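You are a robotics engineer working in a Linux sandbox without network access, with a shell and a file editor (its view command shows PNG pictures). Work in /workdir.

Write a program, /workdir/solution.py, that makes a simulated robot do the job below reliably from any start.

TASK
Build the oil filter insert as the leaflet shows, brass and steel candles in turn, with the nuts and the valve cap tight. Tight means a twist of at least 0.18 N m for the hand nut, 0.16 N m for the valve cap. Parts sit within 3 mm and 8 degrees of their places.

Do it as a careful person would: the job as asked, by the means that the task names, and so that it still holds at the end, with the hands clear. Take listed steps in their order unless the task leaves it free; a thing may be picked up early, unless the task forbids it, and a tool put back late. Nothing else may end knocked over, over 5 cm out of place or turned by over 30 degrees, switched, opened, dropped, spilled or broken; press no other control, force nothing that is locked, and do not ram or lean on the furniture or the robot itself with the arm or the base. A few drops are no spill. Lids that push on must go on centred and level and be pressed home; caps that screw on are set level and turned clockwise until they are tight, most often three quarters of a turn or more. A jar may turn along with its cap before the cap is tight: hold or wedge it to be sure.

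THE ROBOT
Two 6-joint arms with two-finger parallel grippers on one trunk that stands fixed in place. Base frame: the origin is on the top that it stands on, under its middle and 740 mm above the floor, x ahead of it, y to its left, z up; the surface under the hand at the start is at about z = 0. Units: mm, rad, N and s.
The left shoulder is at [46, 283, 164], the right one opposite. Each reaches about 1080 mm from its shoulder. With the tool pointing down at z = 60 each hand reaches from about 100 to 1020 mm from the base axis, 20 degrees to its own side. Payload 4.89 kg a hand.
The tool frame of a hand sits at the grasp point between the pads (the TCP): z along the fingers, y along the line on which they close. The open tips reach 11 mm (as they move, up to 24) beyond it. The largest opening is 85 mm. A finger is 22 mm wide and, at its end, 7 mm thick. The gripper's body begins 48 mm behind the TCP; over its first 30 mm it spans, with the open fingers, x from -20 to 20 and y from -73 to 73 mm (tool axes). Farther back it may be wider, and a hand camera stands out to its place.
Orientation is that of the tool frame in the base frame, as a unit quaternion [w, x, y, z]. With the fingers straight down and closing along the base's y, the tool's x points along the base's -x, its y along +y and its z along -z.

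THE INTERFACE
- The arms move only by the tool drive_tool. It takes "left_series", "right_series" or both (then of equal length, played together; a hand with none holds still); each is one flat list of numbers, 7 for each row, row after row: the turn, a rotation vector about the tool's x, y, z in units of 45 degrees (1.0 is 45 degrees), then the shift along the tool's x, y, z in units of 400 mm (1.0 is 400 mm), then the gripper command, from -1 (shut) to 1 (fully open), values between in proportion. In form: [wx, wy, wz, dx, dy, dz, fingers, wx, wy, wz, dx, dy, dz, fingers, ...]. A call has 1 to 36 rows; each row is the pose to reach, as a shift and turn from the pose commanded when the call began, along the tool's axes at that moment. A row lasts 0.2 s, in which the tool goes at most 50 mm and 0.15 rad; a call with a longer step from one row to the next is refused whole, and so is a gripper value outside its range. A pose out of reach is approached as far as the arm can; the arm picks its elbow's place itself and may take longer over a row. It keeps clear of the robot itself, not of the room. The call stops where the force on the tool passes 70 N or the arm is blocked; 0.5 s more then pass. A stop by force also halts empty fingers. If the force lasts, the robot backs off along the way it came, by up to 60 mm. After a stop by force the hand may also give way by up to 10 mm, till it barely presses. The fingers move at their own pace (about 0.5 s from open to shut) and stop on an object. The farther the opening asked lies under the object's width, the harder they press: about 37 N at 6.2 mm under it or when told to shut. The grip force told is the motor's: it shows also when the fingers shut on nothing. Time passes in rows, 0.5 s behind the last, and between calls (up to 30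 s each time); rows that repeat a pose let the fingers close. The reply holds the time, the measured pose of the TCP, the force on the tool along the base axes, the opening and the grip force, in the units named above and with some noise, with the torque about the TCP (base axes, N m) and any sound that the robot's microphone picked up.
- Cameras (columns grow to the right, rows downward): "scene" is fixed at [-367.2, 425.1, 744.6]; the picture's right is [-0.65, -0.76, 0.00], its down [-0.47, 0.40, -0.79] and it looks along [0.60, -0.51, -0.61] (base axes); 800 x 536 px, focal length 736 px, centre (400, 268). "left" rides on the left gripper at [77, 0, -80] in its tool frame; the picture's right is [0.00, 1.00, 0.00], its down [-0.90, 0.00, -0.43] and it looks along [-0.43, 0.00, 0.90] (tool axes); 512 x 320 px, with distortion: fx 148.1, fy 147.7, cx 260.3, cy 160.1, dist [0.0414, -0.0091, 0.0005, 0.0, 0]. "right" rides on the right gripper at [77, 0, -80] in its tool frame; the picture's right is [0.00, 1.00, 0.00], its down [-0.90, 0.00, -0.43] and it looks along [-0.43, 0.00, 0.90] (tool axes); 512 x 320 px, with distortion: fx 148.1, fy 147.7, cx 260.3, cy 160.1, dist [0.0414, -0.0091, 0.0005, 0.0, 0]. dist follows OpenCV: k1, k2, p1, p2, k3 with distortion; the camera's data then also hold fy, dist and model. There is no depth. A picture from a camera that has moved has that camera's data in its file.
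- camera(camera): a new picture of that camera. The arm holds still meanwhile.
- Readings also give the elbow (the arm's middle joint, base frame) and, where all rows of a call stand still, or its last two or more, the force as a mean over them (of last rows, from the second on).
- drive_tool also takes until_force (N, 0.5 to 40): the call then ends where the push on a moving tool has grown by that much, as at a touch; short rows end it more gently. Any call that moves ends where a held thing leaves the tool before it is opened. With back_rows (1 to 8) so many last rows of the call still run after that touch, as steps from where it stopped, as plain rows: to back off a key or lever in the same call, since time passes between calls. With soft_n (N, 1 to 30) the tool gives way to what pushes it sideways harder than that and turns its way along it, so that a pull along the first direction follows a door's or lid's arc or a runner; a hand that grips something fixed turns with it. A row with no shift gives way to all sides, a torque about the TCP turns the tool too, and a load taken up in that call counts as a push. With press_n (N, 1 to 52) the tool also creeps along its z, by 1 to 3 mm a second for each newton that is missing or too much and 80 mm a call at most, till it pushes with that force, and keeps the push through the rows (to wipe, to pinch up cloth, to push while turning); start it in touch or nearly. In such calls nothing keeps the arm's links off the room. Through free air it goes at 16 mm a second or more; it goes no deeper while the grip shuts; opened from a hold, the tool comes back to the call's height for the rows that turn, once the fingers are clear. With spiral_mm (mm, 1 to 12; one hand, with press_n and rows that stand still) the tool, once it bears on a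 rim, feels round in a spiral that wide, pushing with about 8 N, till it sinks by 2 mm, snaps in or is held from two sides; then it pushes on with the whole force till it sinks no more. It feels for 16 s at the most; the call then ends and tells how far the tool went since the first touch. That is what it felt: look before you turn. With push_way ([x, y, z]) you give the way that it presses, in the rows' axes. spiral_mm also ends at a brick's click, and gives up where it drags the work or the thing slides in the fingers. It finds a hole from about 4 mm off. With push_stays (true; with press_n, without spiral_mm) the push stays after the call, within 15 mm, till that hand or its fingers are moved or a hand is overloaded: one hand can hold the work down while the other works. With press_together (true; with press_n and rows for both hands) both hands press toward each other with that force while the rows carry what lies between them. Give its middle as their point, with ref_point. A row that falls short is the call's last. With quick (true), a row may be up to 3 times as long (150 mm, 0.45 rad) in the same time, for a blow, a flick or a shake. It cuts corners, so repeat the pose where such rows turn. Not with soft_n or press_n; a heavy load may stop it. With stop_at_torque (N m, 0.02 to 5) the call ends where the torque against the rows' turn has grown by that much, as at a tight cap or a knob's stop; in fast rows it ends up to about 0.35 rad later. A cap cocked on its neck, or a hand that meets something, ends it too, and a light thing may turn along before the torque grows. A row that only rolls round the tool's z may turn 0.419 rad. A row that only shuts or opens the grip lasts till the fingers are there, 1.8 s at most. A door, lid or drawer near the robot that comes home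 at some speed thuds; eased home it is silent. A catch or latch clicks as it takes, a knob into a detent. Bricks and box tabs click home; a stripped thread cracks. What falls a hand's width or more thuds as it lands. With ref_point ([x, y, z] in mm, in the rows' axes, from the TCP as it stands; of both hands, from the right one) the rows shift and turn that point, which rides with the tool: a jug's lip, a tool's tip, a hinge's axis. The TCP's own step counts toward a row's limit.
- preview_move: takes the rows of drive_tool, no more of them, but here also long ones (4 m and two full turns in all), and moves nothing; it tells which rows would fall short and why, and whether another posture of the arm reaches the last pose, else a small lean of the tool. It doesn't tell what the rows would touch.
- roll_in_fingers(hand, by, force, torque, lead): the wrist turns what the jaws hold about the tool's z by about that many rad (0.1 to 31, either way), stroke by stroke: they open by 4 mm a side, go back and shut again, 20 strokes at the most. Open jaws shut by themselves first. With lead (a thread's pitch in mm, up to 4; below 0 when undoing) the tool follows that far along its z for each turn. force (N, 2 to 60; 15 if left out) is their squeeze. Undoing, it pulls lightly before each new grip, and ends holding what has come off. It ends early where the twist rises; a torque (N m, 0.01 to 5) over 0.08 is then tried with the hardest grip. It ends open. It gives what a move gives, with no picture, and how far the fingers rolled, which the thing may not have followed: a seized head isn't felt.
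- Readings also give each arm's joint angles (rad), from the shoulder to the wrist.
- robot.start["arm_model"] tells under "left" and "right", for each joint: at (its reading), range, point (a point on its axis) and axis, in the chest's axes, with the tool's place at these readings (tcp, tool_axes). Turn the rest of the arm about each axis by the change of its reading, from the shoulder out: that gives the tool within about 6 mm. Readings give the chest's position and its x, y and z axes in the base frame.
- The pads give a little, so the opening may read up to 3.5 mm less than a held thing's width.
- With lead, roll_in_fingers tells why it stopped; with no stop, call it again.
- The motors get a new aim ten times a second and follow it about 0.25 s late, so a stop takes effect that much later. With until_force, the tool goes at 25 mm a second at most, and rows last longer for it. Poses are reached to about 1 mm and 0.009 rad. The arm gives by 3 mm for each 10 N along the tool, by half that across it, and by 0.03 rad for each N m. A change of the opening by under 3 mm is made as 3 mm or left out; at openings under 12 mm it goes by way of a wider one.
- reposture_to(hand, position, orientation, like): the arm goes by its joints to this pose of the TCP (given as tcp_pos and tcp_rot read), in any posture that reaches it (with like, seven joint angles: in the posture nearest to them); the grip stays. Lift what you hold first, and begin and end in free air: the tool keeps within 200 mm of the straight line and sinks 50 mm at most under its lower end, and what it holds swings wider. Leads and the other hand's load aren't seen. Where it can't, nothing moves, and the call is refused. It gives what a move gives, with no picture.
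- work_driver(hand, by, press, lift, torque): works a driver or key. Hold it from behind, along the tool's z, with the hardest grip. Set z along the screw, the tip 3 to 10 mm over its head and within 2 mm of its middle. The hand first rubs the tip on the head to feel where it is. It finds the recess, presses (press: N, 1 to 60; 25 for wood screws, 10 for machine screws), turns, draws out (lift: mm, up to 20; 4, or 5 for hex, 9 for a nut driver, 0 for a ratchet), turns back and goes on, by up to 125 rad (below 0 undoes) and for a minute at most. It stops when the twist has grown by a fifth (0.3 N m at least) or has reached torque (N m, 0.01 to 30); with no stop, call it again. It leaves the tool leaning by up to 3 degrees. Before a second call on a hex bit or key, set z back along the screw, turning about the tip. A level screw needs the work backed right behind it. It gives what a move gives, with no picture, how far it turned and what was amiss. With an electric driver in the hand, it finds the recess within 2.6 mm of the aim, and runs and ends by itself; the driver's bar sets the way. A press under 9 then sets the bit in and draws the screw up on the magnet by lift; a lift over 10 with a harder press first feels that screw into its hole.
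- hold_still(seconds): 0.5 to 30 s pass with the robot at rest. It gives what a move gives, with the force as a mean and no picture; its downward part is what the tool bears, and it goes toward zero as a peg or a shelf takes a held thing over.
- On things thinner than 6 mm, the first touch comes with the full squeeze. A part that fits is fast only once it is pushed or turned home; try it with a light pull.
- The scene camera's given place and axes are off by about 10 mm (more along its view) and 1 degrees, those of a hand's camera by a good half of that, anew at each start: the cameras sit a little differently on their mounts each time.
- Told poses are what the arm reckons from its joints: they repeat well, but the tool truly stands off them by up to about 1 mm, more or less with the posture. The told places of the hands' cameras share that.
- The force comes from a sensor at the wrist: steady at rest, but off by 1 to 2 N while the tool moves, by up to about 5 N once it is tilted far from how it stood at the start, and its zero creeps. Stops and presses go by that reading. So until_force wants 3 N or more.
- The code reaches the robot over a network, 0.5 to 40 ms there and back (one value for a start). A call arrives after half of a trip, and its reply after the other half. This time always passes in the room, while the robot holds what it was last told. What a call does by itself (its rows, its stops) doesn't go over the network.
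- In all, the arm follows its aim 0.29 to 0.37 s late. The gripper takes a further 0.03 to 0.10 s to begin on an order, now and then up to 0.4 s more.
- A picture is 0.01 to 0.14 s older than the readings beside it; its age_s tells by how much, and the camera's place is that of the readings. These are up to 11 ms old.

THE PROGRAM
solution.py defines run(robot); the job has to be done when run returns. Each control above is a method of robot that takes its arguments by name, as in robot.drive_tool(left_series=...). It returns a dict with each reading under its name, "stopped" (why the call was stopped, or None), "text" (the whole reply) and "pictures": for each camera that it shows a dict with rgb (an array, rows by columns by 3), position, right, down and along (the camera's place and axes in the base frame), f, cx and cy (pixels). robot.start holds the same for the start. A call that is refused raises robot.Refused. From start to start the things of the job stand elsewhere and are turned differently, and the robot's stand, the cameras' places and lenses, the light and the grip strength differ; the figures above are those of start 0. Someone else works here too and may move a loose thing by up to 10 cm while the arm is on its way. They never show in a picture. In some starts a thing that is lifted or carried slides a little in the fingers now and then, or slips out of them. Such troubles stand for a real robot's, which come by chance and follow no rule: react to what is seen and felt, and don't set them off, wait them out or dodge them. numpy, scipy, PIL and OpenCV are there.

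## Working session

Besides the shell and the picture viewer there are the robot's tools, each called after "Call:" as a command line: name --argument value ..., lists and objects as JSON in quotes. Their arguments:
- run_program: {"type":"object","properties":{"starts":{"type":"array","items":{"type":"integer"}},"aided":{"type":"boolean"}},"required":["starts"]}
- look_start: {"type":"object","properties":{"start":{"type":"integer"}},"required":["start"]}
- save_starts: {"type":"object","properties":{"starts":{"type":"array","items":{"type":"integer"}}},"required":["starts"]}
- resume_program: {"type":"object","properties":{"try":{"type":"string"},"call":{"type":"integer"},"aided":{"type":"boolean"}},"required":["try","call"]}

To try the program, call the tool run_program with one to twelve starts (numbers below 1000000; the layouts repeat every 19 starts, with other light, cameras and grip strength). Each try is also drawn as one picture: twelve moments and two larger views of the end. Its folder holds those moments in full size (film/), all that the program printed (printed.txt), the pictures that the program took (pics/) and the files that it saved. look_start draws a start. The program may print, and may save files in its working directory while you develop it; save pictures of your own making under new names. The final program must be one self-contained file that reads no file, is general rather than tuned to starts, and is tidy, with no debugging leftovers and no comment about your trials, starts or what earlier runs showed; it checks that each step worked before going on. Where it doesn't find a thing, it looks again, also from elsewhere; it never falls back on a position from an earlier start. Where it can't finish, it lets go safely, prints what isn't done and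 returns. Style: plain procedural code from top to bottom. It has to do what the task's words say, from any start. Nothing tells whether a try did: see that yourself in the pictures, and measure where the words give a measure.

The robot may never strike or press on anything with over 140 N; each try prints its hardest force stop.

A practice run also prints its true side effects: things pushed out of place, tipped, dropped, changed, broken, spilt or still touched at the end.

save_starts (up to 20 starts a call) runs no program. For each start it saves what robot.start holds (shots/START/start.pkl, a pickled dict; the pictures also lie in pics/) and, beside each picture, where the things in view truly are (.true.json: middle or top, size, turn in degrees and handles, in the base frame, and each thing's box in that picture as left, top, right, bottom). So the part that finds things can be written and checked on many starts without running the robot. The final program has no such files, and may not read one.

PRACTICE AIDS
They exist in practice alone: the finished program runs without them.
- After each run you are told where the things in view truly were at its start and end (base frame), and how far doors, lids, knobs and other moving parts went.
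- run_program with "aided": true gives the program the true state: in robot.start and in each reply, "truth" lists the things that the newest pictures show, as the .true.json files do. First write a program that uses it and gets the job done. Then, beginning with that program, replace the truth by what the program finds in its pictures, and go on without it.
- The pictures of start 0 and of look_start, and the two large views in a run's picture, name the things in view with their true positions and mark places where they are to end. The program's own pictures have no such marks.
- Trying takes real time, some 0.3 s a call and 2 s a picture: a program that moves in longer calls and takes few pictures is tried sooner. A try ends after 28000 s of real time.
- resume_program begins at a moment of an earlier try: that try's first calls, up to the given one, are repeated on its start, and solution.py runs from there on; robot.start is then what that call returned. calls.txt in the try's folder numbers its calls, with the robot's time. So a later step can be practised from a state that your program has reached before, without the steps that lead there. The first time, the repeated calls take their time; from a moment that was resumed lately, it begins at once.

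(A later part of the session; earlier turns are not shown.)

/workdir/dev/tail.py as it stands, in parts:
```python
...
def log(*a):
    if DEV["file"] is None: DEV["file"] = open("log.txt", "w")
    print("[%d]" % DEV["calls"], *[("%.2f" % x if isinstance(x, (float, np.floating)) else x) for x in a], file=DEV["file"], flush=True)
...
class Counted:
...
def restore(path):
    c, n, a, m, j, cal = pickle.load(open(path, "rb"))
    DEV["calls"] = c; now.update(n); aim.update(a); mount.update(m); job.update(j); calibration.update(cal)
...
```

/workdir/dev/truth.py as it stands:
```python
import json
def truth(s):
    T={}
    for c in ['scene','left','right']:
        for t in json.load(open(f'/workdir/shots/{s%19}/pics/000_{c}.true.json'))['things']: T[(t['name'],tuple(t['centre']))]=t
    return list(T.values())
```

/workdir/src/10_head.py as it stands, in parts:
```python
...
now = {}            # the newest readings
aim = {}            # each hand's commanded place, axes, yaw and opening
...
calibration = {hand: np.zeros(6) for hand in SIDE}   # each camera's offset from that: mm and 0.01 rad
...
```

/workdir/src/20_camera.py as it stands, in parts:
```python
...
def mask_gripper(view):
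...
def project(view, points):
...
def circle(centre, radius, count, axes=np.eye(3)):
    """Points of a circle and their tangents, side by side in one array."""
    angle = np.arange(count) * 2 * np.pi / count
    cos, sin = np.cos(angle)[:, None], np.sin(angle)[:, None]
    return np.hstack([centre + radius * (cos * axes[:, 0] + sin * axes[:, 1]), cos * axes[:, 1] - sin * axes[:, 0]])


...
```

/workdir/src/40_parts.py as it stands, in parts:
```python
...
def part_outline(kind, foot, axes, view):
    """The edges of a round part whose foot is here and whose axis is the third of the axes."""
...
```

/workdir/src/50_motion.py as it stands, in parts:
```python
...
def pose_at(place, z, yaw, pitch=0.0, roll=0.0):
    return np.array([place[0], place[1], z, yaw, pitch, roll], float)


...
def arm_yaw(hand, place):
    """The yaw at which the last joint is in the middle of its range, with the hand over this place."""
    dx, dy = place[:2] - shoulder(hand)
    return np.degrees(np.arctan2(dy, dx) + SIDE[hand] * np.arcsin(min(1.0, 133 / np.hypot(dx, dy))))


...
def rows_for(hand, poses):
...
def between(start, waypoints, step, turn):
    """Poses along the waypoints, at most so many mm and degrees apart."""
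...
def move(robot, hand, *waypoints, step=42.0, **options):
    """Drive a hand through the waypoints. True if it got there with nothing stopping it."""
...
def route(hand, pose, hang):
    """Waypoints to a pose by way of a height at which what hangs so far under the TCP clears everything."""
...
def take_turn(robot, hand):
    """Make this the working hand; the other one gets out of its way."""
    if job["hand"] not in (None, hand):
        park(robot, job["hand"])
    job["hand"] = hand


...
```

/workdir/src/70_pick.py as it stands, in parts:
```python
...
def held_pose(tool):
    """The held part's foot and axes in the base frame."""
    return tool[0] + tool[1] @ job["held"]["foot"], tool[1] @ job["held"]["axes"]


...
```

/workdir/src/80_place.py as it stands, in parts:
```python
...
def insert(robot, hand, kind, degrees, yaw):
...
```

```bash
cd /workdir && cat src/40_parts.py src/50_motion.py
```

```text
# ---------------------------------------------------------------- finding the loose parts

def part_outline(kind, foot, axes, view):
    """The edges of a round part whose foot is here and whose axis is the third of the axes."""
    shape = KINDS[kind]
    radius, axis = shape["radius"], axes[:, 2]
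    lines = [circle(foot + shape["face"] * axis, r, int(12 + 1.6 * r), axes) for r in shape["rings"]]
    if "candle" in kind:
        lines.append(circle(foot + shape["height"] * axis, 2.0, 10, axes))
    weight = [np.ones(len(line)) for line in lines]
    if kind != "washer":
        toward = axes.T @ (eye(view)[0] - foot)
        away = np.hypot(*toward[:2])
        bearing, flank = np.arctan2(toward[1], toward[0]), np.arccos(radius / max(away, radius))
        heights = np.arange(3, shape["face"] - 2, 3.0)[:, None]
        for angle in (bearing - flank, bearing + flank):
            rim = foot + radius * axes[:, :2] @ (np.cos(angle), np.sin(angle))
            lines.append(np.hstack([rim + heights * axis, np.tile(axis, (len(heights), 1))]))
            weight.append(np.full(len(heights), 0.7 * (away > 2 * radius)))
        lines.append(circle(foot, radius, 32, axes))
        weight.append(0.5 * (away > 2 * radius) * (np.cos(np.arange(32) * np.pi / 16 - bearing) > 0.4))
    return np.vstack(lines), np.concatenate(weight)


def plate_outline(foot, axes, view=None):
    """The top plate's rim, its nine holes and the mouth of its neck; the first axis points to a stud hole."""
    face = foot + PLATE * axes[:, 2]
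    lines = [circle(face, RIM, 100, axes), circle(foot + KINDS["plate"]["height"] * axes[:, 2], 8.45, 24, axes)]
    for degrees in range(0, 360, 40):
        lines.append(circle(face + RING * axes[:, :2] @ heading(degrees), TIP_HOLE if degrees % 120 else STUD_HOLE, 16, axes))
    line = np.vstack(lines)
    return line, np.ones(len(line))


def spun(yaw):
    return Rotation.from_euler("z", yaw, degrees=True).as_matrix()


def fit_standing(views, kind, place, solids=(), reaches=(2.5, 2, 1.5, 1.2)):
    """Refine where a standing part is (x, y); also gives the support of its outline."""
    rest = KINDS[kind].get("rest", 0)
    return fit(views, lambda at, view: part_outline(kind, np.r_[at, rest], np.eye(3), view), place, (5, 5), reaches, solids)


def kind_maps(views, grid, kind, cache):
    """For each cell of the grid: how well the edges, and how well the colours, suit a part of this kind standing there."""
    def level(height):
        if height not in cache:
            cache[height] = level_maps(views, grid, height)
        return cache[height]

    shape = KINDS[kind]
    radius, face = shape["radius"], level(shape["face"] + shape.get("rest", 0))
    edges = np.mean([ring_score(face, r) for r in shape["rings"]], 0).clip(0)
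    inner = shape["rings"][1] + 1.5 if shape.get("bore") else 0
    top = {name: band_mean(face, name, inner, radius - 1.5) for name in ("red", "yellow", "green", "blue", "light")}
    contrast = top["light"] - band_mean(level(0), "light", radius + 6, radius + 20)
    grey = ramp(top["red"] + top["yellow"] + top["green"], 0.7, 0.3)
    colours = ramp(top["blue"], 0.9, 0.5)
    if kind != "plate":
        colours *= ramp(band_mean(level(0), "blue", radius + 6, radius + 20), 0.05, 0.25)
    if kind == "brass candle":
        colours *= ramp(band_mean(level(45), "yellow", 0, 7), 0.2, 0.6) * ramp(band_mean(level(75), "yellow", 0, 7), 0.05, 0.2)
    elif kind == "steel candle":
        body = [band_mean(level(45), name, 0, 7) for name in ("red", "yellow", "green", "blue")]
        colours *= grey * ramp(sum(body[:3]), 0.5, 0.2) * ramp(body[3], 1.0, 0.7)
    elif kind == "magnet":
        body = band_mean(level(30), "light", 0, 9) - band_mean(level(0), "light", 25, 45)
        colours *= grey * ramp(np.minimum(body, contrast), -0.05, -0.3) * ramp(band_mean(level(30), "blue", 0, 9), 1.0, 0.7)
    elif kind == "spacer":
        colours *= ramp(top["red"], 0.1, 0.5) * ramp(band_mean(level(45), "red", 0, 6), 0.1, 0.5)
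    elif kind in ("spring", "cap"):
        beside = np.maximum(band_mean(face, "yellow", radius + 3, radius + 7), band_mean(level(45), "yellow", 0, 7))
        colours *= ramp(top["yellow"], 0.3, 0.8) * ramp(beside, 0.9, 0.45)
    elif kind == "washer":
        colours *= ramp(band_mean(face, "yellow", 13, 24), 0.02, 0.1) * ramp(top["yellow"] + top["green"], 0.8, 0.4)
    elif kind == "nut":
        colours *= grey * ramp(top["light"] - band_mean(face, "light", 0, 2.5), 0.0, 0.2) * ramp(contrast, -0.7, -0.4)
    elif kind == "poppet":
        solid = band_mean(face, "light", 0, 3) - band_mean(face, "light", 10, 12)
        colours *= grey * ramp(solid, 0.1, 0.45) * ramp(contrast, 0.1, 0.45)
    else:
        colours *= grey
    return edges, colours


def detect(views, middle, half, wanted, taken):
    """Find standing parts in a window of the table: wanted gives how many of each kind, taken lists solids to skip.

    The likeliest sighting claims its spot first. Returns (kind, place, score) for each.
    """
    grid, cache, sightings = make_grid(middle, np.add(half, 30), 1.5), {}, []
    for kind, count in wanted.items():
        edges, colours = kind_maps(views, grid, kind, cache)
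        score = edges * colours * (abs(grid - middle) <= half).all(2)
        for x, y, radius, _, _ in taken:
            score[np.linalg.norm(grid - (x, y), axis=2) < radius + KINDS[kind]["radius"] - 4] = 0
        for _ in range(count + 3):
            place, value = best_cell(score, grid)
            if value < 0.1:
                break
            suit = best_cell(colours * (score == score.max()), grid)[1]
            score[np.linalg.norm(grid - place, axis=2) < 20] = 0
            near = sorted(views, key=lambda view: np.linalg.norm(eye(view)[0][:2] - place))[:7]
            place, support = fit_standing(near, kind, place, taken, (2, 1.5, 1.2))
            sightings.append((kind, place, np.sqrt(value * suit * support)))
    found = []
    for kind, place, score in sorted(sightings, key=lambda sighting: (sighting[0] != "plate", -sighting[2])):
        free = all(np.linalg.norm(place - other) > KINDS[kind]["radius"] + KINDS[name]["radius"] - 4 for name, other, _ in found)
        if free and score > SURE and sum(name == kind for name, _, _ in found) < wanted[kind]:
            found.append((kind, place, score))
    return found

# ---------------------------------------------------------------- moving
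# A pose is x, y, z of the TCP, then yaw, pitch and roll; with no pitch and roll the fingers point straight down.

def pose_at(place, z, yaw, pitch=0.0, roll=0.0):
    return np.array([place[0], place[1], z, yaw, pitch, roll], float)


def pose_axes(pose):
    return upright(pose[3]) @ Rotation.from_rotvec([pose[5], pose[4], 0], degrees=True).as_matrix()


def pose_of(place, axes, near_yaw):
    """The pose with this place and these axes whose yaw is nearest to the one given."""
    down = np.array([0, 0, -1.0])
    level = Rotation.align_vectors([down], [axes[:, 2]])[0].as_matrix() @ axes
    yaw = near_yaw + (np.degrees(np.arctan2(-level[1, 0], -level[0, 0])) - near_yaw + 180) % 360 - 180
    roll, pitch, _ = Rotation.from_matrix(upright(yaw).T @ axes).as_rotvec(degrees=True)
    return np.r_[place, yaw, pitch, roll]


def shoulder(hand):
    return np.array([60.0, 420.0 * SIDE[hand]])


def arm_yaw(hand, place):
    """The yaw at which the last joint is in the middle of its range, with the hand over this place."""
    dx, dy = place[:2] - shoulder(hand)
    return np.degrees(np.arctan2(dy, dx) + SIDE[hand] * np.arcsin(min(1.0, 133 / np.hypot(dx, dy))))


def adopt_readings(hand):
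    """Take the measured pose as the commanded one, as the robot does after a stop."""
    place, axes = tool_pose(hand)
    joints = now[hand + "_joint angles"]
    aim[hand].update(place=place, axes=axes, pose=pose_of(place, axes, SIDE[hand] * np.degrees(joints[6] - joints[0])))


def rows_for(hand, poses):
    rows = []
    for pose in poses:
        turn = Rotation.from_matrix(aim[hand]["axes"].T @ pose_axes(pose)).as_rotvec() / (np.pi / 4)
        shift = aim[hand]["axes"].T @ (pose[:3] - aim[hand]["place"]) / 400
        rows += [*turn, *shift, aim[hand]["width"] / 42.6 - 1]
    return {hand + "_series": [float(value) for value in rows]}


def between(start, waypoints, step, turn):
    """Poses along the waypoints, at most so many mm and degrees apart."""
    poses = []
    for end in waypoints:
        count = int(np.ceil(max(np.linalg.norm((end - start)[:3]) / step, np.linalg.norm((end - start)[3:]) / turn, 0.5)))
        poses += [start + (end - start) * (k + 1) / count for k in range(count)]
        start = end
    return poses


def move(robot, hand, *waypoints, step=42.0, **options):
    """Drive a hand through the waypoints. True if it got there with nothing stopping it."""
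    poses = between(aim[hand]["pose"], waypoints, step, 7.5)
    poses.append(poses[-1])
    while poses:
        count = 36
        while abs(np.array(poses[:count])[:, 3] - aim[hand]["pose"][3]).max() > 170:
            count -= 1
        batch, poses = poses[:count], poses[count:]
        reply = robot.drive_tool(**rows_for(hand, batch), **options)
        now.update(reply)
        end = batch[-1]
        place, axes = tool_pose(hand)
        error = Rotation.from_matrix(pose_axes(end).T @ axes).as_rotvec()
        if reply["stopped"] or np.linalg.norm(place - end[:3]) > 6 or np.linalg.norm(error) > 0.04:
            log("stop", hand, end, place, reply["stopped"], now[hand + "_wrist_force"])
            adopt_readings(hand)
            return False
        # The arm lands a little off its aim each time; the readings slowly correct the belief about that aim.
        trust = 0.3 if np.linalg.norm(end[:3] - aim[hand]["pose"][:3]) > 10 and not poses and not options else 0.0
        aim[hand].update(pose=end, place=end[:3] + trust * (place - end[:3]),
                         axes=pose_axes(end) @ Rotation.from_rotvec(trust * error).as_matrix())
    return True


def shifted(hand, dx=0.0, dy=0.0, dz=0.0):
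    return aim[hand]["pose"] + (dx, dy, dz, 0, 0, 0)


def set_fingers(robot, hand, width):
    """Open or shut the fingers on the spot; gives the opening that they came to."""
    aim[hand]["width"] = float(np.clip(width, 0, 85.2))
    now.update(robot.drive_tool(**{hand + "_series": [0, 0, 0, 0, 0, 0, aim[hand]["width"] / 42.6 - 1]}))
    return now[hand + "_width"]


def route(hand, pose, hang):
    """Waypoints to a pose by way of a height at which what hangs so far under the TCP clears everything."""
    start = aim[hand]["pose"]
    low = SAFE + hang
    first, last = start.copy(), pose.copy()
    first[2], last[2] = max(start[2], low), max(pose[2], low)
    way = [first, last, pose]
    # Swing round the arm's own column instead of passing close by it.
    line = last[:2] - first[:2]
    share = np.clip((shoulder(hand) - first[:2]) @ line / max(line @ line, 1), 0, 1)
    middle = first + share * (last - first)
    away = middle[:2] - shoulder(hand)
    if 0 < share < 1 and np.linalg.norm(away) < 290:
        middle[:2] = shoulder(hand) + away * 290 / np.linalg.norm(away)
        way.insert(1, middle)
    return [point for k, point in enumerate(way) if np.abs(point - ([start] + way)[k]).max() > 0.01] or [pose]


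def reachable(robot, hand, waypoints):
    try:
        poses = between(aim[hand]["pose"], waypoints, 400, 80)
        return "fall short" not in robot.preview_move(**rows_for(hand, poses))["text"]
    except robot.Refused:
        return False


def park(robot, hand):
    return move(robot, hand, *route(hand, pose_at((390, 470 * SIDE[hand]), 440, 0), 60))


def take_turn(robot, hand):
    """Make this the working hand; the other one gets out of its way."""
    if job["hand"] not in (None, hand):
        park(robot, job["hand"])
    job["hand"] = hand


def look(robot, hand):
    return make_view(hand, robot.camera(camera=hand)["pictures"][hand], now[hand + "_width"])


# ---------------------------------------------------------------- what stands in the way

def built_place(kind, degrees):
    return job["base"][:2] if degrees is None else on_ring(job["base"], degrees)


def filter_solids():
    """The base and what is built on it, as upright cylinders (x, y, radius, foot, top)."""
    solids = [(*job["base"][:2], RIM - 1, 0, DECK - 1)]
    solids += [(*on_ring(job["base"], degrees), 4, DECK, STUD_TOP - 1) for degrees in (0, 120, 240)]
    for kind, degrees in job["built"]:
        place, seat = built_place(kind, degrees), SEATS[kind]
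        solids.append((*place, KINDS[kind]["radius"] - 0.5, seat, seat + KINDS[kind]["face"] - 1))
        if kind == "plate" or "candle" in kind:
            solids.append((*place, 12 if kind == "plate" else 3, seat, seat + KINDS[kind]["height"] - 1))
    return solids


def loose_solids(but=None):
    solids = []
    for part in job["loose"]:
        shape = KINDS[part["kind"]]
        if part is not but:
            rest = shape.get("rest", 0)
            solids.append((*part["place"], shape["radius"], rest, rest + shape["face"]))
            solids.append((*part["place"], 14 if part["kind"] == "plate" else 4, rest, rest + shape["height"]))
    return solids


def fixed_solids():
    """The washers' rack, the camera mast and the arms' columns."""
    mast = [(0, 0, 50, 0, 70), (45, 0, 35, 0, 115), (-20, 0, 30, 0, 600)]
    return job["rack"] + mast + [(*shoulder(hand), radius, 0, top) for hand in SIDE for radius, top in ((78, 30), (62, 230))]


def gripper_points(width):
    """Points all over the gripper, its camera and the wrist, in the tool frame."""
    bodies = gripper_boxes(width)
    for x, y, z in (((45, 105), (-25, 25), (-66, -110)), ((-38, 38), (-55, 55), (-70, -130)), ((-40, 40), (-40, 40), (-130, -280))):
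        bodies.append(np.array([(a, b, c) for c in z for b in y for a in x]))
    shares = np.linspace(0, 1, 5)
    blend = np.stack([1 - shares, shares], 1)
    return np.vstack([np.einsum("ai,bj,ck,ijkd->abcd", blend, blend, blend, body.reshape(2, 2, 2, 3)).reshape(-1, 3)
                      for body in bodies])


def clearance(pose, hull, solids):
    """The least gap between the points of the hull, at this pose and on the way down to it, and the things round it."""
    points = pose[:3] + hull @ pose_axes(pose).T
    solids = np.array([solid for solid in solids if np.hypot(*(solid[:2] - pose[:2])) < solid[2] + 220] + [(0, 0, 0, 0, 0)])
    beside = np.linalg.norm(points[:, None, :2] - solids[:, :2], axis=2) - solids[:, 2]
    gap = np.maximum(beside, points[:, 2:] - solids[:, 4]).min()
    if job["room"] is not None:
        corner, cell, leaning, standing = job["room"]
        for gaps, slope in ((leaning, 0.45), (standing, 0.0)):
            cells = np.clip((points[:, :2] - points[:, 2:] * (slope, 0) - corner) / cell, 0, np.subtract(gaps.shape, 1))
            gap = min(gap, gaps[tuple(cells.astype(int).T)].min())
    return gap


def map_room(views):
    """Note how far each spot is from the leaflet, which leans back, and from the post and wall behind the table."""
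    grid = make_grid((560, 0), (260, 700), 4.0)
    maps = level_maps(views, grid, 0.0)
    covered = (maps["blue"] < 0.2) & (maps["seen"] > 0.02)
    for x, y, radius, _, _ in filter_solids() + loose_solids() + job["rack"]:
        covered &= np.linalg.norm(grid - (x, y), axis=2) > radius + 5
    covered = cv2.morphologyEx(covered.astype(np.uint8), cv2.MORPH_OPEN, np.ones((7, 7), np.uint8)) > 0
    table = np.median(maps["light"][maps["blue"] > 0.6])
    behind = grid[..., 0] > 620
    leaning = covered & (maps["light"] > table - 0.3) & (grid[..., 0] > 480)
    standing = covered & ~leaning & behind
    standing = cv2.morphologyEx(standing.astype(np.uint8), cv2.MORPH_OPEN, np.ones((7, 7), np.uint8)) > 0
    gaps = [4.0 * (distance_transform_edt(~blocked) - distance_transform_edt(blocked)) if blocked.any()
            else np.full(blocked.shape, 99.0) for blocked in (leaning, standing)]
    job["room"] = (grid[0, 0], 4.0, *gaps)


def map_rack():
    """The rack is a rail under the washers with a cross foot at each end."""
    places = np.array([part["place"] for part in job["loose"] if part["kind"] == "washer"])
    if len(places) == 3:
        middle = places.mean(0)
        along = np.linalg.svd(places - middle)[2][0]
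        across = along[::-1] * (-1, 1)
        spots = [middle + k * along for k in range(-84, 85, 6)]
        spots += [middle + end * along + k * across for end in (-88, 88) for k in range(-24, 25, 8)]
        job["rack"] = [(*spot, 6.5, 0, 14) for spot in spots]
```

```bash
cd /workdir && cat src/60_survey.py src/70_pick.py src/80_place.py src/90_run.py dev/tail.py dev/x.py
```

```text
# ---------------------------------------------------------------- looking over the table

def look_from(robot, hand, poses):
    """Views from those of the poses that the hand can reach."""
    take_turn(robot, hand)
    views = []
    for pose in poses:
        way = route(hand, pose, 25)
        if reachable(robot, hand, way) and move(robot, hand, *way):
            views.append(look(robot, hand))
    return views


def sweep(robot, hand, z):
    """Views of this hand's half of the table."""
    stops = ((340, 400, 90), (520, 420, 0), (520, 190, 0), (470, -20, -50), (320, 20, -60), (200, 120, -80), (290, 210, 20))
    return look_from(robot, hand, [pose_at((x, y * SIDE[hand]), z, yaw * SIDE[hand]) for x, y, yaw in stops])


def survey(robot):
    """Calibrate both cameras on the base and find every part."""
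    views = []
    for hand, side in SIDE.items():
        own = sweep(robot, hand, 215)
        for attempt in range(3):
            rough = spot_base(own, (320, 0), (230, 400))[0][:2]
            yaw = arm_yaw(hand, rough)
            stops = [(0, 0, 165, 120), (0, 0, 165, 0), (0, 0, 165, -120), (60, 70, 245, -60), (0, -70, 245, 60)]
            close = look_from(robot, hand, [pose_at(rough + (dx, dy), z, yaw + turn * side) for dx, dy, z, turn in stops])
            pose, support = calibrate(close, rough) if len(close) > 3 else (None, 0)
            log("calibrated", hand, pose, support, calibration[hand])
            if support > 0.5:
                break
            calibration[hand] = np.zeros(6)
            own = sweep(robot, hand, 260 + 40 * attempt)
        else:
            return False
        job["base"] = pose
        views += own + close
    found = detect(views, (350, 0), (330, 620), {kind: shape["count"] for kind, shape in KINDS.items()}, filter_solids()[:1])
    job["loose"] = [{"kind": kind, "place": place} for kind, place, _ in found]
    log("found", [(kind, place.round(), round(score, 2)) for kind, place, score in found])
    map_rack()
    map_room(views)
    return True

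# ---------------------------------------------------------------- picking up

def grip_width(kind):
    return 28.0 if kind == "plate" else 2 * KINDS[kind]["radius"]


def grip_height(kind):
    """How far the TCP is over a part's foot when it is held."""
    return KINDS[kind]["face"] - KINDS[kind]["grip"] + fingertip(grip_width(kind))


def grasp_pose(part, yaw):
    return pose_at(part["place"], KINDS[part["kind"]].get("rest", 0) + grip_height(part["kind"]), yaw)


def plan_grasp(robot, parts):
    """Choose among these parts the part, hand, yaw and opening with the most room that the arm can reach."""
    options = []
    for part in parts:
        solids = filter_solids() + loose_solids(part) + fixed_solids()
        for play in (12, 7):
            width = grip_width(part["kind"]) + play
            hull = gripper_points(width)
            for hand in SIDE:
                reach = np.linalg.norm(part["place"] - shoulder(hand))
                if not 170 < reach < 930:
                    continue
                middle = arm_yaw(hand, part["place"])
                for yaw in middle + np.arange(-150, 151, 10):
                    gap = clearance(grasp_pose(part, yaw), hull, solids)
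                    effort = (abs(yaw - aim[hand]["pose"][3]) + abs(yaw - middle)) / 150 + (hand != job["hand"])
                    awkward = 6 * ramp(reach, 300, 200) + 4 * ramp(reach, 650, 900) + 2 * (play < 10)
                    options.append((min(gap, 12) + 0.1 * min(gap, 30) - effort - awkward, gap, part, hand, yaw, width))
    options.sort(key=lambda option: -option[0])
    refused = []
    for _, gap, part, hand, yaw, width in options:
        if gap < -2 or len(refused) > 14 or any(part is p and hand == h and abs(yaw - y) < 35 for p, h, y in refused):
            continue
        take_turn(robot, hand)
        if reachable(robot, hand, route(hand, grasp_pose(part, yaw), 25 + grip_height(part["kind"]))):
            log("grasp", part["kind"], part["place"], hand, round(yaw), width, "gap", round(gap, 1), "refused", len(refused))
            return part, hand, yaw, width
        refused.append((part, hand, yaw))
    return None


def pick(robot, kind):
    """Find a part of this kind, take it and lift it. True if the working hand then holds it."""
    plan = plan_grasp(robot, [part for part in job["loose"] if part["kind"] == kind])
    if plan is None:
        return False
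    part, hand, yaw, width = plan
    aim[hand]["width"] = width
    shape = KINDS[kind]
    solids = filter_solids() + loose_solids(part)
    hover = pose_at(part["place"], SAFE + 25, yaw)
    if not move(robot, hand, *route(hand, hover, 25)):
        return False
    views = [look(robot, hand)]
    place, support = fit_standing(views, kind, part["place"], solids, (4, 3, 2, 1.5, 1.2))
    log(" hover", place - part["place"], support)
    part["place"] = place
    over = pose_at(place, shape.get("rest", 0) + shape["height"] + 34, yaw)
    if not move(robot, hand, over):
        return False
    views.append(look(robot, hand))
    place, support = fit_standing(views[1:], kind, place, solids)
    log(" over", place - part["place"], support)
    part["place"] = place
    spin = 0.0
    if kind == "plate":
        spin = plate_spin(views, place)
    if not move(robot, hand, pose_at(place, over[2] - 2, yaw), grasp_pose(part, yaw), step=5, until_force=6):
        return False
    opening = set_fingers(robot, hand, 0)
    tool, axes = tool_pose(hand)
    foot = axes.T @ (np.r_[place, shape.get("rest", 0)] - tool)
    log(" shut", opening, now[hand + "_finger_force"], foot)
    foot[1] = 0
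    job["held"] = {"kind": kind, "foot": foot, "axes": axes.T @ spun(spin), "opening": opening}
    job["loose"] = [other for other in job["loose"] if other is not part]
    move(robot, hand, shifted(hand, dz=20), step=10)
    log(" lifted", now[hand + "_width"], now[hand + "_wrist_force"], measure_held(look(robot, hand)))
    return True


def plate_spin(views, place):
    """The yaw of one of the stud holes of the plate that lies here; they are the three smallest of its nine."""
    grid = make_grid(place, RIM, 1.0)
    maps = level_maps(views, grid, PLATE)
    small, large = ring_score(maps, STUD_HOLE), ring_score(maps, TIP_HOLE)
    yaws, studs = pattern_yaw(small - large, grid, place, RING, np.array([0, 120, 240]))
    _, holes = pattern_yaw(small + large, grid, place, RING, np.arange(0, 360, 40))
    return yaws[np.argmax(studs + 2 * holes)]


def held_pose(tool):
    """The held part's foot and axes in the base frame."""
    return tool[0] + tool[1] @ job["held"]["foot"], tool[1] @ job["held"]["axes"]


def measure_held(view):
    """See how the part sits in the fingers now. Gives the support of its outline."""
    held, (tool, axes) = job["held"], view["tool"]
    kind = held["kind"]

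    def placed(change):
        turn = Rotation.from_rotvec(change[3:], degrees=True).as_matrix()
        return pivot + change[:3] + turn @ (held["foot"] - pivot), turn @ held["axes"]

    def outline(change, view):
        foot, own = placed(change)
        if kind == "plate":
            return plate_outline(tool + axes @ foot, axes @ own)
        return part_outline(kind, tool + axes @ foot, axes @ own, view)

    pivot = np.array([0, 0, fingertip(grip_width(kind)) - 6])
    change, support = fit([view], outline, np.zeros(6), (1, 0.5, 1, 0.5, 1, 2 * (kind == "plate")), (3, 2, 1.5, 1.2, 1.2))
    held["foot"], held["axes"] = placed(change)
    log("  held", change, held["foot"], support)
    return support

# ---------------------------------------------------------------- putting in place

def has_plate():
    return ("plate", None) in job["built"]


def filter_outline(pose, view):
    """The edges of the filter as it is built so far that tell where it stands."""
    if has_plate():
        line = plate_outline(np.r_[pose[:2], SEATS["plate"]], spun(pose[2]))[0]
        line = np.vstack([line] + [circle(np.r_[on_ring(pose, degrees), STUD_TOP], 2.85, 20) for degrees in (0, 120, 240)])
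    else:
        line = base_outline(pose)[0]
    return line, np.ones(len(line))


def held_solids(view):
    if job["held"] is None:
        return []
    shape, foot = KINDS[job["held"]["kind"]], held_pose(view["tool"])[0]
    return [(*foot[:2], shape["radius"] + 1.5, foot[2], foot[2] + shape["face"])]


def refit_filter(view, reaches=(3, 2, 1.5, 1.2)):
    """Bring the filter's pose up to date from a view. Gives the support of its outline."""
    solids = [(x, y, radius + 1.5, foot, top) for x, y, radius, foot, top in filter_solids()[1:]] + loose_solids() + held_solids(view)
    pose, support = fit([view], filter_outline, job["base"], (3, 3, 3), reaches, solids)
    log("  filter", pose - job["base"], support)
    if support > 0.3:
        job["base"] = pose
    return support


def carrying_pose(place, z, yaw):
    """The tool's pose at about this yaw that holds the part upright with its foot at this place and height."""
    held = job["held"]
    axes = Rotation.align_vectors([(0, 0, 1)], [upright(yaw) @ held["axes"][:, 2]])[0].as_matrix() @ upright(yaw)
    return pose_of(np.r_[place, z] - axes @ held["foot"], axes, yaw)


def plan_placing(robot, hand, kind, degrees):
    """The yaw with the most room for the hand at the part's seat."""
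    place, options = built_place(kind, degrees), []
    hull = gripper_points(grip_width(kind) + 8)
    solids = [solid for solid in filter_solids() if np.hypot(*(solid[:2] - place)) > 1] + loose_solids() + fixed_solids()
    middle = arm_yaw(hand, place)
    yaws = middle + np.arange(-150, 151, 10)
    if kind == "plate":
        yaws = [yaw for yaw in plate_yaw(0) + np.arange(-480, 481, 120) if abs(yaw - middle) < 150]
    for yaw in yaws:
        gap = clearance(carrying_pose(place, SEATS[kind], yaw), hull, solids)
        facing = heading(yaw) @ (job["base"][:2] - place) / RING
        options.append((min(gap, 7) + 1.5 * facing - abs(yaw - aim[hand]["pose"][3]) / 200, gap, yaw))
    for _, gap, yaw in sorted(options, reverse=True)[:10]:
        if reachable(robot, hand, route(hand, carrying_pose(place, SEATS[kind], yaw), job["held"]["foot"][2])):
            log("place", kind, degrees, round(yaw), "gap", round(gap, 1))
            return yaw
    return None


def plate_yaw(near):
    """The tool's yaw, nearest to the one given, at which the held plate's stud holes are over the studs."""
    hole = upright(0) @ job["held"]["axes"][:, 0]
    return near + (job["base"][2] - np.degrees(np.arctan2(hole[1], hole[0])) - near + 60) % 120 - 60


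def foot_height(hand):
    return held_pose(tool_pose(hand))[0][2]


def bring_over(robot, hand, kind, degrees):
    """Carry the held part to just over its seat and line it up by sight. Gives the yaw, or None."""
    yaw = plan_placing(robot, hand, kind, degrees)
    if yaw is None:
        return None
    high = carrying_pose(built_place(kind, degrees), SAFE + 5, yaw)
    if not move(robot, hand, *route(hand, high, job["held"]["foot"][2])):
        return None
    view = look(robot, hand)
    measure_held(view)
    if kind != "plate":
        refit_filter(view)
    if MOUTHS[kind] < 100:
        move(robot, hand, carrying_pose(built_place(kind, degrees), MOUTHS[kind] + 8, yaw), step=25)
        view = look(robot, hand)
        measure_held(view)
        refit_filter(view)
    if kind == "plate":
        yaw = plate_yaw(yaw)
    move(robot, hand, carrying_pose(built_place(kind, degrees), MOUTHS[kind] + 3, yaw), step=15)
    return yaw


def insert(robot, hand, kind, degrees, yaw):
    place = built_place(kind, degrees)
    log("  off", held_pose(tool_pose(hand))[0] - np.r_[place, MOUTHS[kind]])
    floor = max(SEATS[kind] - 2, LOWEST.get(kind, 0))
    move(robot, hand, carrying_pose(place, max(floor, MOUTHS[kind] - 12), yaw), step=1.5, until_force=6)
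    log("  first", held_pose(tool_pose(hand))[0] - np.r_[place, 0], now[hand + "_wrist_force"])
    if foot_height(hand) > MOUTHS[kind] - 4:
        reply = robot.drive_tool(**rows_for(hand, [aim[hand]["pose"]] * 3), press_n=8, spiral_mm=2.5)
        now.update(reply)
        adopt_readings(hand)
        log("  spiral", reply["stopped"], reply["text"].split("\n")[-1], held_pose(tool_pose(hand))[0] - np.r_[place, 0], now[hand + "_wrist_force"], now["clock"])
    if foot_height(hand) > floor + 3:
        move(robot, hand, shifted(hand, dz=floor - foot_height(hand)), step=4, until_force=10)
        log("  second", held_pose(tool_pose(hand))[0] - np.r_[place, 0], now[hand + "_wrist_force"])


def release(robot, hand):
    kind = job["held"]["kind"]
    set_fingers(robot, hand, grip_width(kind) + 8)
    job["held"] = None
    move(robot, hand, shifted(hand, dz=25), step=10)
    move(robot, hand, pose_at(aim[hand]["pose"], max(SAFE + 30, aim[hand]["pose"][2] + 5), aim[hand]["pose"][3]))


def fit_part(robot, kind, degrees):
    if kind == "plate":
        for view in look_from(robot, "right", [pose_at(job["base"], 185, arm_yaw("right", job["base"]))]):
            refit_filter(view)
    if not pick(robot, kind):
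        return False
    hand = job["hand"]
    yaw = bring_over(robot, hand, kind, degrees)
    if yaw is None:
        return False
    insert(robot, hand, kind, degrees, yaw)
    release(robot, hand)
    job["built"].append((kind, degrees))
    refit_filter(look(robot, hand))
    return True

# ---------------------------------------------------------------- the job

def begin(robot):
    now.update(robot.start)
    for hand in SIDE:
        aim[hand] = {"width": 85.2}
        adopt_readings(hand)
    for hand in SIDE:
        move(robot, hand, shifted(hand, dz=max(0, 350 - aim[hand]["pose"][2])))
    for hand in sorted(SIDE, key=lambda hand: -aim[hand]["pose"][1] * SIDE[hand]):
        park(robot, hand)
    return survey(robot)


def build(robot):
    for kind, degrees in STEPS[len(job["built"]):]:
        checkpoint()
        if not fit_part(robot, kind, degrees):
            return


def run(robot):
    if begin(robot):
        build(robot)


# ======== development only
import pickle, time, os, traceback
np.set_printoptions(precision=2, suppress=True, linewidth=200)
DEV = {"calls": 0, "t0": time.time(), "file": None}
def log(*a):
    if DEV["file"] is None: DEV["file"] = open("log.txt", "w")
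    print("[%d]" % DEV["calls"], *[("%.2f" % x if isinstance(x, (float, np.floating)) else x) for x in a], file=DEV["file"], flush=True)
def checkpoint(tag=None):
    name = "cp%s.pkl" % (tag or len(job["built"]))
    pickle.dump((DEV["calls"], {k: v for k, v in now.items() if k != "pictures"}, aim, mount, job, calibration), open(name, "wb"))
    log("== checkpoint", name, "clock", now.get("clock"), "real %.0f" % (time.time() - DEV["t0"]))
class Counted:
    def __init__(s, r): s.r = r; s.start = r.start; s.Refused = r.Refused
    def __getattr__(s, n):
        def f(**k):
            DEV["calls"] += 1
            r = getattr(s.r, n)(**k)
            extra = {a: b for a, b in r.items() if "sound" in a or "heard" in a}
            if extra: log("SOUND", extra)
            return r
        return f
_look = look
def look(robot, hand):
    v = _look(robot, hand)
    pickle.dump(({k: (x.round().astype(np.uint8) if k == "rgb" else x) for k, x in v.items() if k not in ("tone", "free", "rgb")}, DEV["calls"], job, calibration), open("v%04d.pkl" % DEV["calls"], "wb"))
    return v
def restore(path):
    c, n, a, m, j, cal = pickle.load(open(path, "rb"))
    DEV["calls"] = c; now.update(n); aim.update(a); mount.update(m); job.update(j); calibration.update(cal)
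_run = run
def run(robot):
    _run(Counted(robot))
    log("end clock", now.get("clock"), "real %.0f" % (time.time() - DEV["t0"]))
    checkpoint("end")
STEPS[:] = STEPS[:11]
```

```bash
cd /workdir && tail -n +150 runs/009_start0/log.txt; ls runs/009_start0 | head -80; cat dev/off.py build.sh
```

```text
[263]   second [-1.    0.03 21.96] [-4.3, 1.2, 3.8]
[267]   filter [-0.2   0.11  0.21] 0.60
[267] == checkpoint cp9.pkl clock 394.20 real 338
[269] grasp spacer [325.68 232.1 ] left -11 30.00 gap 52.10 refused 0
[271]  hover [ 0.15 -0.26] 0.89
[273]  over [-0.2   0.26] 0.83
[275]  shut 18.00 37.20 [ 0.23 -0.45 80.6 ]
[277]   held [ 0.95 -0.5   0.27 -0.18  0.    0.  ] [ 1.18 -0.29 80.87] 0.68
[277]  lifted 18.00 [-0.3, 0.5, -0.2] 0.68
[278] place spacer 240 -118 gap 9.00
[280]   held [-0.35 -0.56  0.1   0.28  0.    0.  ] [ 0.83 -1.16 80.97] 0.59
[280]   filter [-1.08 -1.15  0.15] 0.84
[281]   off [ 0.74 -0.29  3.43]
[282] stop left [ 365.83 -126.37  195.96 -118.27    0.35   -0.17] [ 366.2 -126.9  207.3] stopped in row 7 (left hand): the force on the tool changed by as much as was asked; the commanded pose now lies on the row's line, as far along as the tool got [-0.5, 0.3, 0.5]
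[282]   first [  0.56  -0.65 126.33] [-0.5, 0.3, 0.5]
[283]   spiral None chest axes: [[1.0, 0.0, 0.0], [0.0, 1.0, 0.0], [0.0, 0.0, 1.0]] [-2.16  0.3  46.04] [-0.7, 0.8, -0.1] 426.20
[284]   second [-2.26  0.4  21.54] [-0.8, 0.7, 2.8]
[288]   filter [-0.21  0.    0.08] 0.79
[288] == checkpoint cp10.pkl clock 432.40 real 373
[292]   filter [ 1.48  0.74 -0.52] 0.49
[310] end clock 447.10 real 382
[310] == checkpoint cpend.pkl clock 447.10 real 382
calls.txt
cp0.pkl
cp1.pkl
cp10.pkl
cp2.pkl
cp3.pkl
cp4.pkl
cp5.pkl
cp6.pkl
cp7.pkl
cp8.pkl
cp9.pkl
cpend.pkl
film
film.png
log.txt
pics
printed.txt
solution.py
v0007.pkl
v0010.pkl
v0013.pkl
v0016.pkl
v0019.pkl
v0022.pkl
v0025.pkl
v0028.pkl
v0031.pkl
v0034.pkl
v0037.pkl
v0040.pkl
v0044.pkl
v0047.pkl
v0050.pkl
v0053.pkl
v0056.pkl
v0059.pkl
v0062.pkl
v0065.pkl
v0068.pkl
v0071.pkl
v0074.pkl
v0077.pkl
v0080.pkl
v0082.pkl
v0086.pkl
v0089.pkl
v0091.pkl
v0097.pkl
v0100.pkl
v0102.pkl
v0106.pkl
v0109.pkl
v0111.pkl
v0118.pkl
v0121.pkl
v0123.pkl
v0127.pkl
v0130.pkl
v0132.pkl
v0139.pkl
v0142.pkl
v0144.pkl
v0148.pkl
v0151.pkl
v0153.pkl
v0160.pkl
v0163.pkl
v0165.pkl
v0169.pkl
v0172.pkl
v0174.pkl
v0182.pkl
v0185.pkl
v0187.pkl
v0191.pkl
v0194.pkl
v0196.pkl
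v0203.pkl
v0211.pkl
import sys,pickle,time; sys.path.insert(0,'/workdir')
import numpy as np, cv2, solution as S
from truth import truth
from scipy.spatial.transform import Rotation
np.set_printoptions(precision=2,suppress=True,linewidth=170)
up=lambda a,k:cv2.resize(np.ascontiguousarray(a),None,fx=k,fy=k,interpolation=cv2.INTER_CUBIC)
def views(s):
    S.mount.clear(); V=[]
    for h in S.SIDE: S.calibration[h]=np.zeros(6)
    for p in pickle.load(open(f'/workdir/runs/008_start{s}/shots.pkl','rb')):
        h=p['hand']; q=Rotation.from_matrix(p['tcp'][1]).as_quat()
        S.now[h+'_tcp_pos']=p['tcp'][0]; S.now[h+'_tcp_rot']=[q[3],*q[:3]]
        v=S.make_view(h,p,85); v['tag']=p['tag']; v['raw']=p['rgb']; V.append(v)
    return V
def calibrated(s):
    V=views(s); c,b=pickle.load(open('/workdir/dev/cal.pkl','rb'))[s]; S.calibration.update(c); return V,b
#!/bin/bash
# ./build.sh [dev tail files...]  -> solution.py
cd /workdir; cat src/[0-9]*.py "$@" > solution.py
```

View /workdir/start0/pics/000_scene.png

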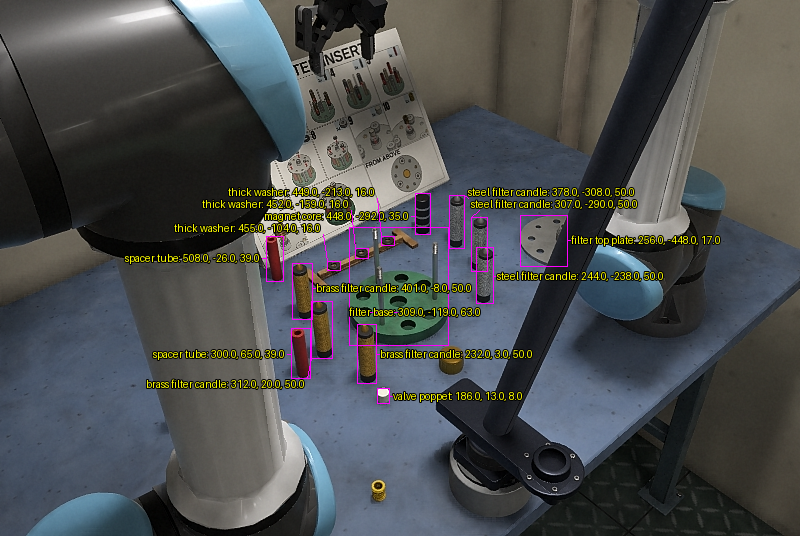

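```bash
cd /workdir && ls runs/009_start0/pics | head -8; ls runs/009_start0/pics | wc -l; sed -n 165,185p runs/009_start0/calls.txt | cut -c1-200
cat > dev/rv.py <<'E'
import sys,pickle,glob,re,os; sys.path.insert(0,'/workdir')
import numpy as np, cv2, solution as S
from PIL import Image
np.set_printoptions(precision=2,suppress=True,linewidth=170)
up=lambda a,k:cv2.resize(np.ascontiguousarray(a),None,fx=k,fy=k,interpolation=cv2.INTER_CUBIC)
def load(run,n,state=True):
    """view number n (call number) of a run; also restores job/calibration as they were when it was taken"""
    d=glob.glob(f'/workdir/runs/{run}*')[0]
    v,c,job,cal=pickle.load(open(f'{d}/v{n:04d}.pkl','rb'))
    if 'raw' not in v:
        ns=sorted(int(os.path.basename(p)[1:5]) for p in glob.glob(d+'/v*.pkl'))
        ps=[p for p in sorted(glob.glob(d+'/pics/*.png')) if not os.path.basename(p).startswith('000_')]
        v['raw']=np.array(Image.open(ps[ns.index(n)]).convert('RGB'))
    rgb=v['raw'].astype(np.float32)
    v['rgb']=cv2.GaussianBlur(rgb,(0,0),0.6); v['tone']=cv2.GaussianBlur(16*np.sqrt(rgb+10),(0,0),0.5)
    if state: S.job.update(job); S.calibration.update(cal)
    S.mask_gripper(v)
    return v
def crop(v,box,k,lines=(),gamma=0.7):
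    x0,y0,x1,y1=box
    im=up((255*(v['raw'][y0:y1,x0:x1]/255.)**gamma).astype(np.uint8),k)
    for pts,col in lines:
        for p in S.project(v,pts[:,:3]):
            if np.isfinite(p).all(): cv2.circle(im,(int(round((p[0]-x0+.5)*k-.5)),int(round((p[1]-y0+.5)*k-.5))),1,col,-1)
    return im
def save(ims,name='/tmp/o.png',cols=99):
    rows=[np.hstack(ims[i:i+cols]+[np.zeros_like(ims[0])]*(0 if len(ims)<=cols else max(0,i+cols-len(ims)))) for i in range(0,len(ims),cols)]
    Image.fromarray(np.vstack(rows)).save(name)
E
cat > /tmp/a.py <<'E'
import sys; sys.path.insert(0,'/workdir/dev')
from rv import *
ims=[]
for n in (165,169,172,174):
    v=load('009',n); L=[]
    if S.job['held']:
        f,a=S.held_pose(v['tool']); l,w=S.part_outline(S.job['held']['kind'],f,a,v); L=[(l[w>0],(255,0,0))]
    ims.append(crop(v,(225,110,295,250),6,L))
save(ims)
E
python3 /tmp/a.py
```

```text
000_left.json
000_left.png
000_right.json
000_right.png
000_scene.json
000_scene.png
008_left.json
008_left.png
170
165 230.6 s camera
166 233.3 s drive_tool
167 234.5 s drive_tool
168 235.8 s drive_tool
169 235.8 s camera
170 236.0 s preview_move
171 239.3 s drive_tool
172 239.4 s camera
173 241.5 s drive_tool
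174 241.6 s camera
175 242.7 s drive_tool
176 244.2 s drive_tool
177 261.5 s drive_tool
178 262.7 s drive_tool
179 263.8 s drive_tool
180 265.3 s drive_tool
181 266.4 s drive_tool
182 266.4 s camera
183 267.1 s preview_move
184 268.9 s drive_tool
185 268.9 s camera
```

View /tmp/o.png

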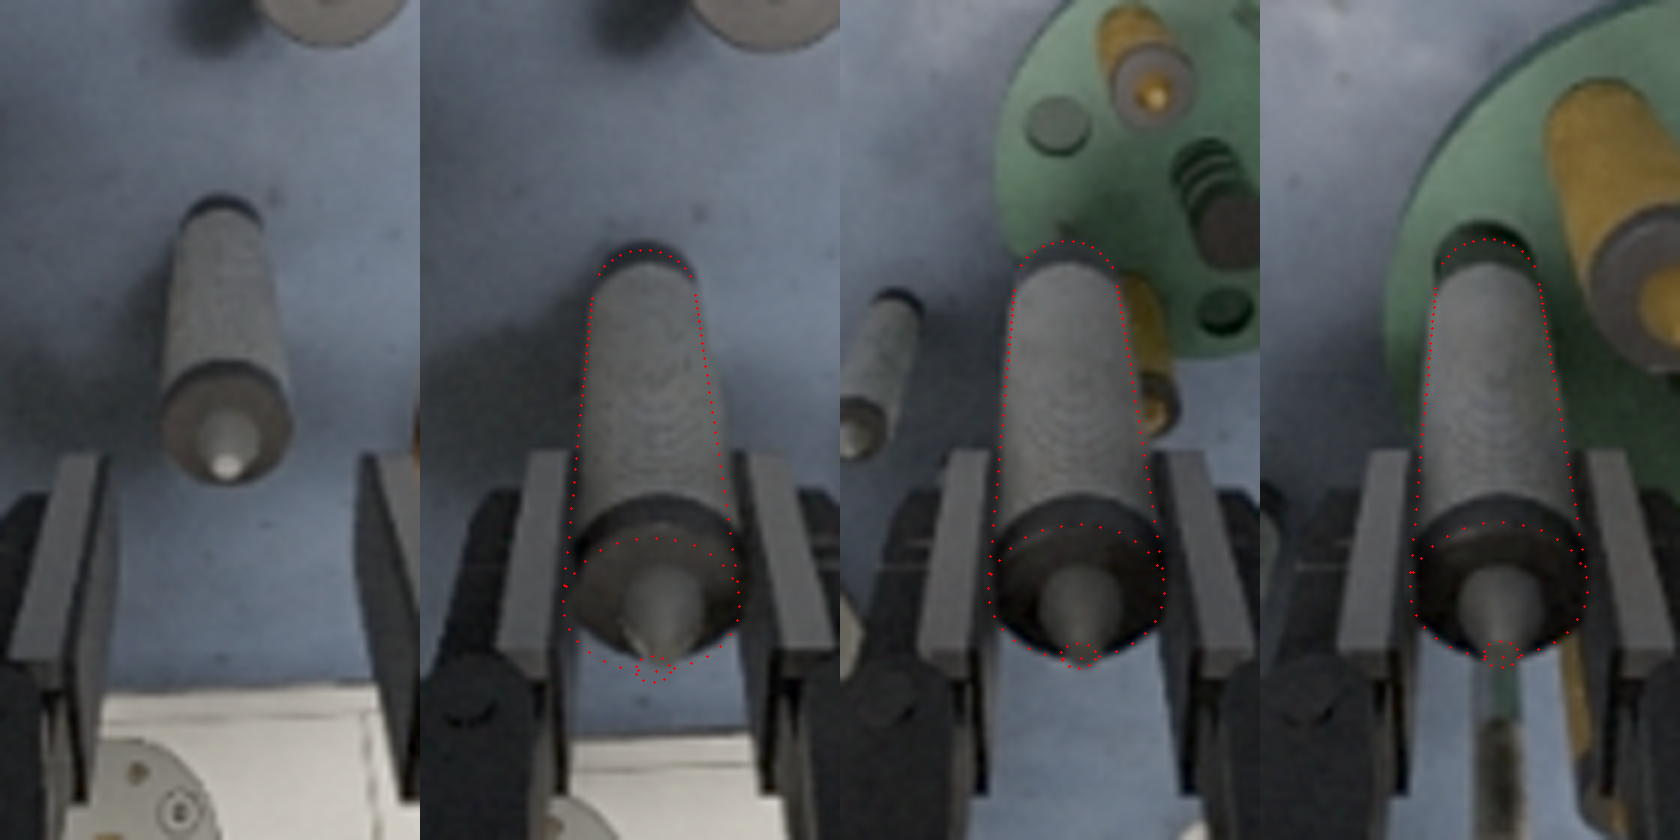

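```bash
cd /workdir && cat > dev/x.py <<'E'
def run(robot):
    robot = Counted(robot)
    restore("/workdir/runs/009_start0/cp10.pkl")
    hand = "right"
    take_turn(robot, hand)
    move(robot, hand, *route(hand, pose_at((380, -400), 220, 0), 25))
    log(now["right_joint angles"], arm_yaw(hand, np.array([257., -448])))
    for x in (257, 275, 295):
      for z in (200, 32):
        for yaw in range(-200, 130, 40):
            poses = between(aim[hand]["pose"], [pose_at((380, -400), 220, yaw), pose_at((x, -448), 200, yaw), pose_at((x, -448), z, yaw)], 400, 80)
            try: t = robot.preview_move(**rows_for(hand, poses))["text"]
            except robot.Refused as e: t = "REFUSED " + str(e)
            log(x, z, yaw, len(poses), t[:420])
E
./build.sh dev/tail.py dev/x.py; sed -n 286,292p runs/009_start0/calls.txt
```

```text
286 431.1 s drive_tool
287 432.4 s drive_tool
288 432.5 s camera
289 436.8 s drive_tool
290 436.8 s preview_move
291 439.9 s drive_tool
292 440.0 s camera
```

Call:
resume_program --try "009_start0" --call 288

```text
start 0: the program ran to its end; ended at 441 s after 56 calls; force stops 0; side effects: none; picture: runs/010_start0/film.png
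truly, at the start (base frame, mm): filter base middle [309.0, -119.0, 63.0], turned -96.0 degrees; magnet core middle [448.0, -292.0, 35.0], turned 142.0 degrees; brass filter candle middle [232.0, 3.0, 50.0], turned -91.0 degrees; steel filter candle middle [307.0, -290.0, 50.0], turned -99.0 degrees; brass filter candle middle [312.0, 20.0, 50.0], turned -65.0 degrees; steel filter candle middle [244.0, -238.0, 50.0], turned -105.0 degrees; brass filter candle middle [401.0, -8.0, 50.0], turned -94.0 degrees; steel filter candle middle [378.0, -308.0, 50.0], turned -68.0 degrees; spacer tube middle [508.0, -26.0, 39.0], turned -118.0 degrees; thick washer middle [455.0, -104.0, 16.0], turned -93.0 degrees; spacer tube middle [300.0, 65.0, 39.0], turned -61.0 degrees; thick washer middle [452.0, -159.0, 16.0], turned -93.0 degrees; spacer tube middle [325.0, 232.0, 39.0], turned -96.0 degrees; thick washer middle [449.0, -213.0, 16.0], turned -93.0 degrees; filter top plate middle [256.0, -448.0, 17.0], turned 154.0 degrees; valve poppet middle [186.0, 13.0, 8.0], turned -67.0 degrees
truly, at the end (base frame, mm): filter base middle [310.0, -119.0, 63.0], turned -96.0 degrees; magnet core middle [310.0, -119.0, 45.0], turned 154.0 degrees; brass filter candle middle [314.0, -175.0, 60.0], turned 29.0 degrees; steel filter candle middle [349.0, -159.0, 60.0], turned 13.0 degrees; brass filter candle middle [356.0, -87.0, 60.0], turned -19.0 degrees; steel filter candle middle [325.0, -65.0, 60.0], turned -159.0 degrees; brass filter candle middle [259.0, -95.0, 60.0], turned -92.0 degrees; steel filter candle middle [246.0, -123.0, 65.0], turned -112.0 degrees; spacer tube middle [286.0, -69.0, 61.0], turned -79.0 degrees; thick washer middle [455.0, -104.0, 16.0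], turned -93.0 degrees; spacer tube middle [278.0, -164.0, 61.0], turned -74.0 degrees; thick washer middle [452.0, -159.0, 16.0], turned -93.0 degrees; spacer tube middle [366.0, -124.0, 61.0], turned 158.0 degrees; thick washer middle [449.0, -213.0, 16.0], turned -93.0 degrees; filter top plate middle [256.0, -448.0, 17.0], turned 154.0 degrees; valve poppet middle [186.0, 13.0, 8.0], turned -67.0 degrees
```

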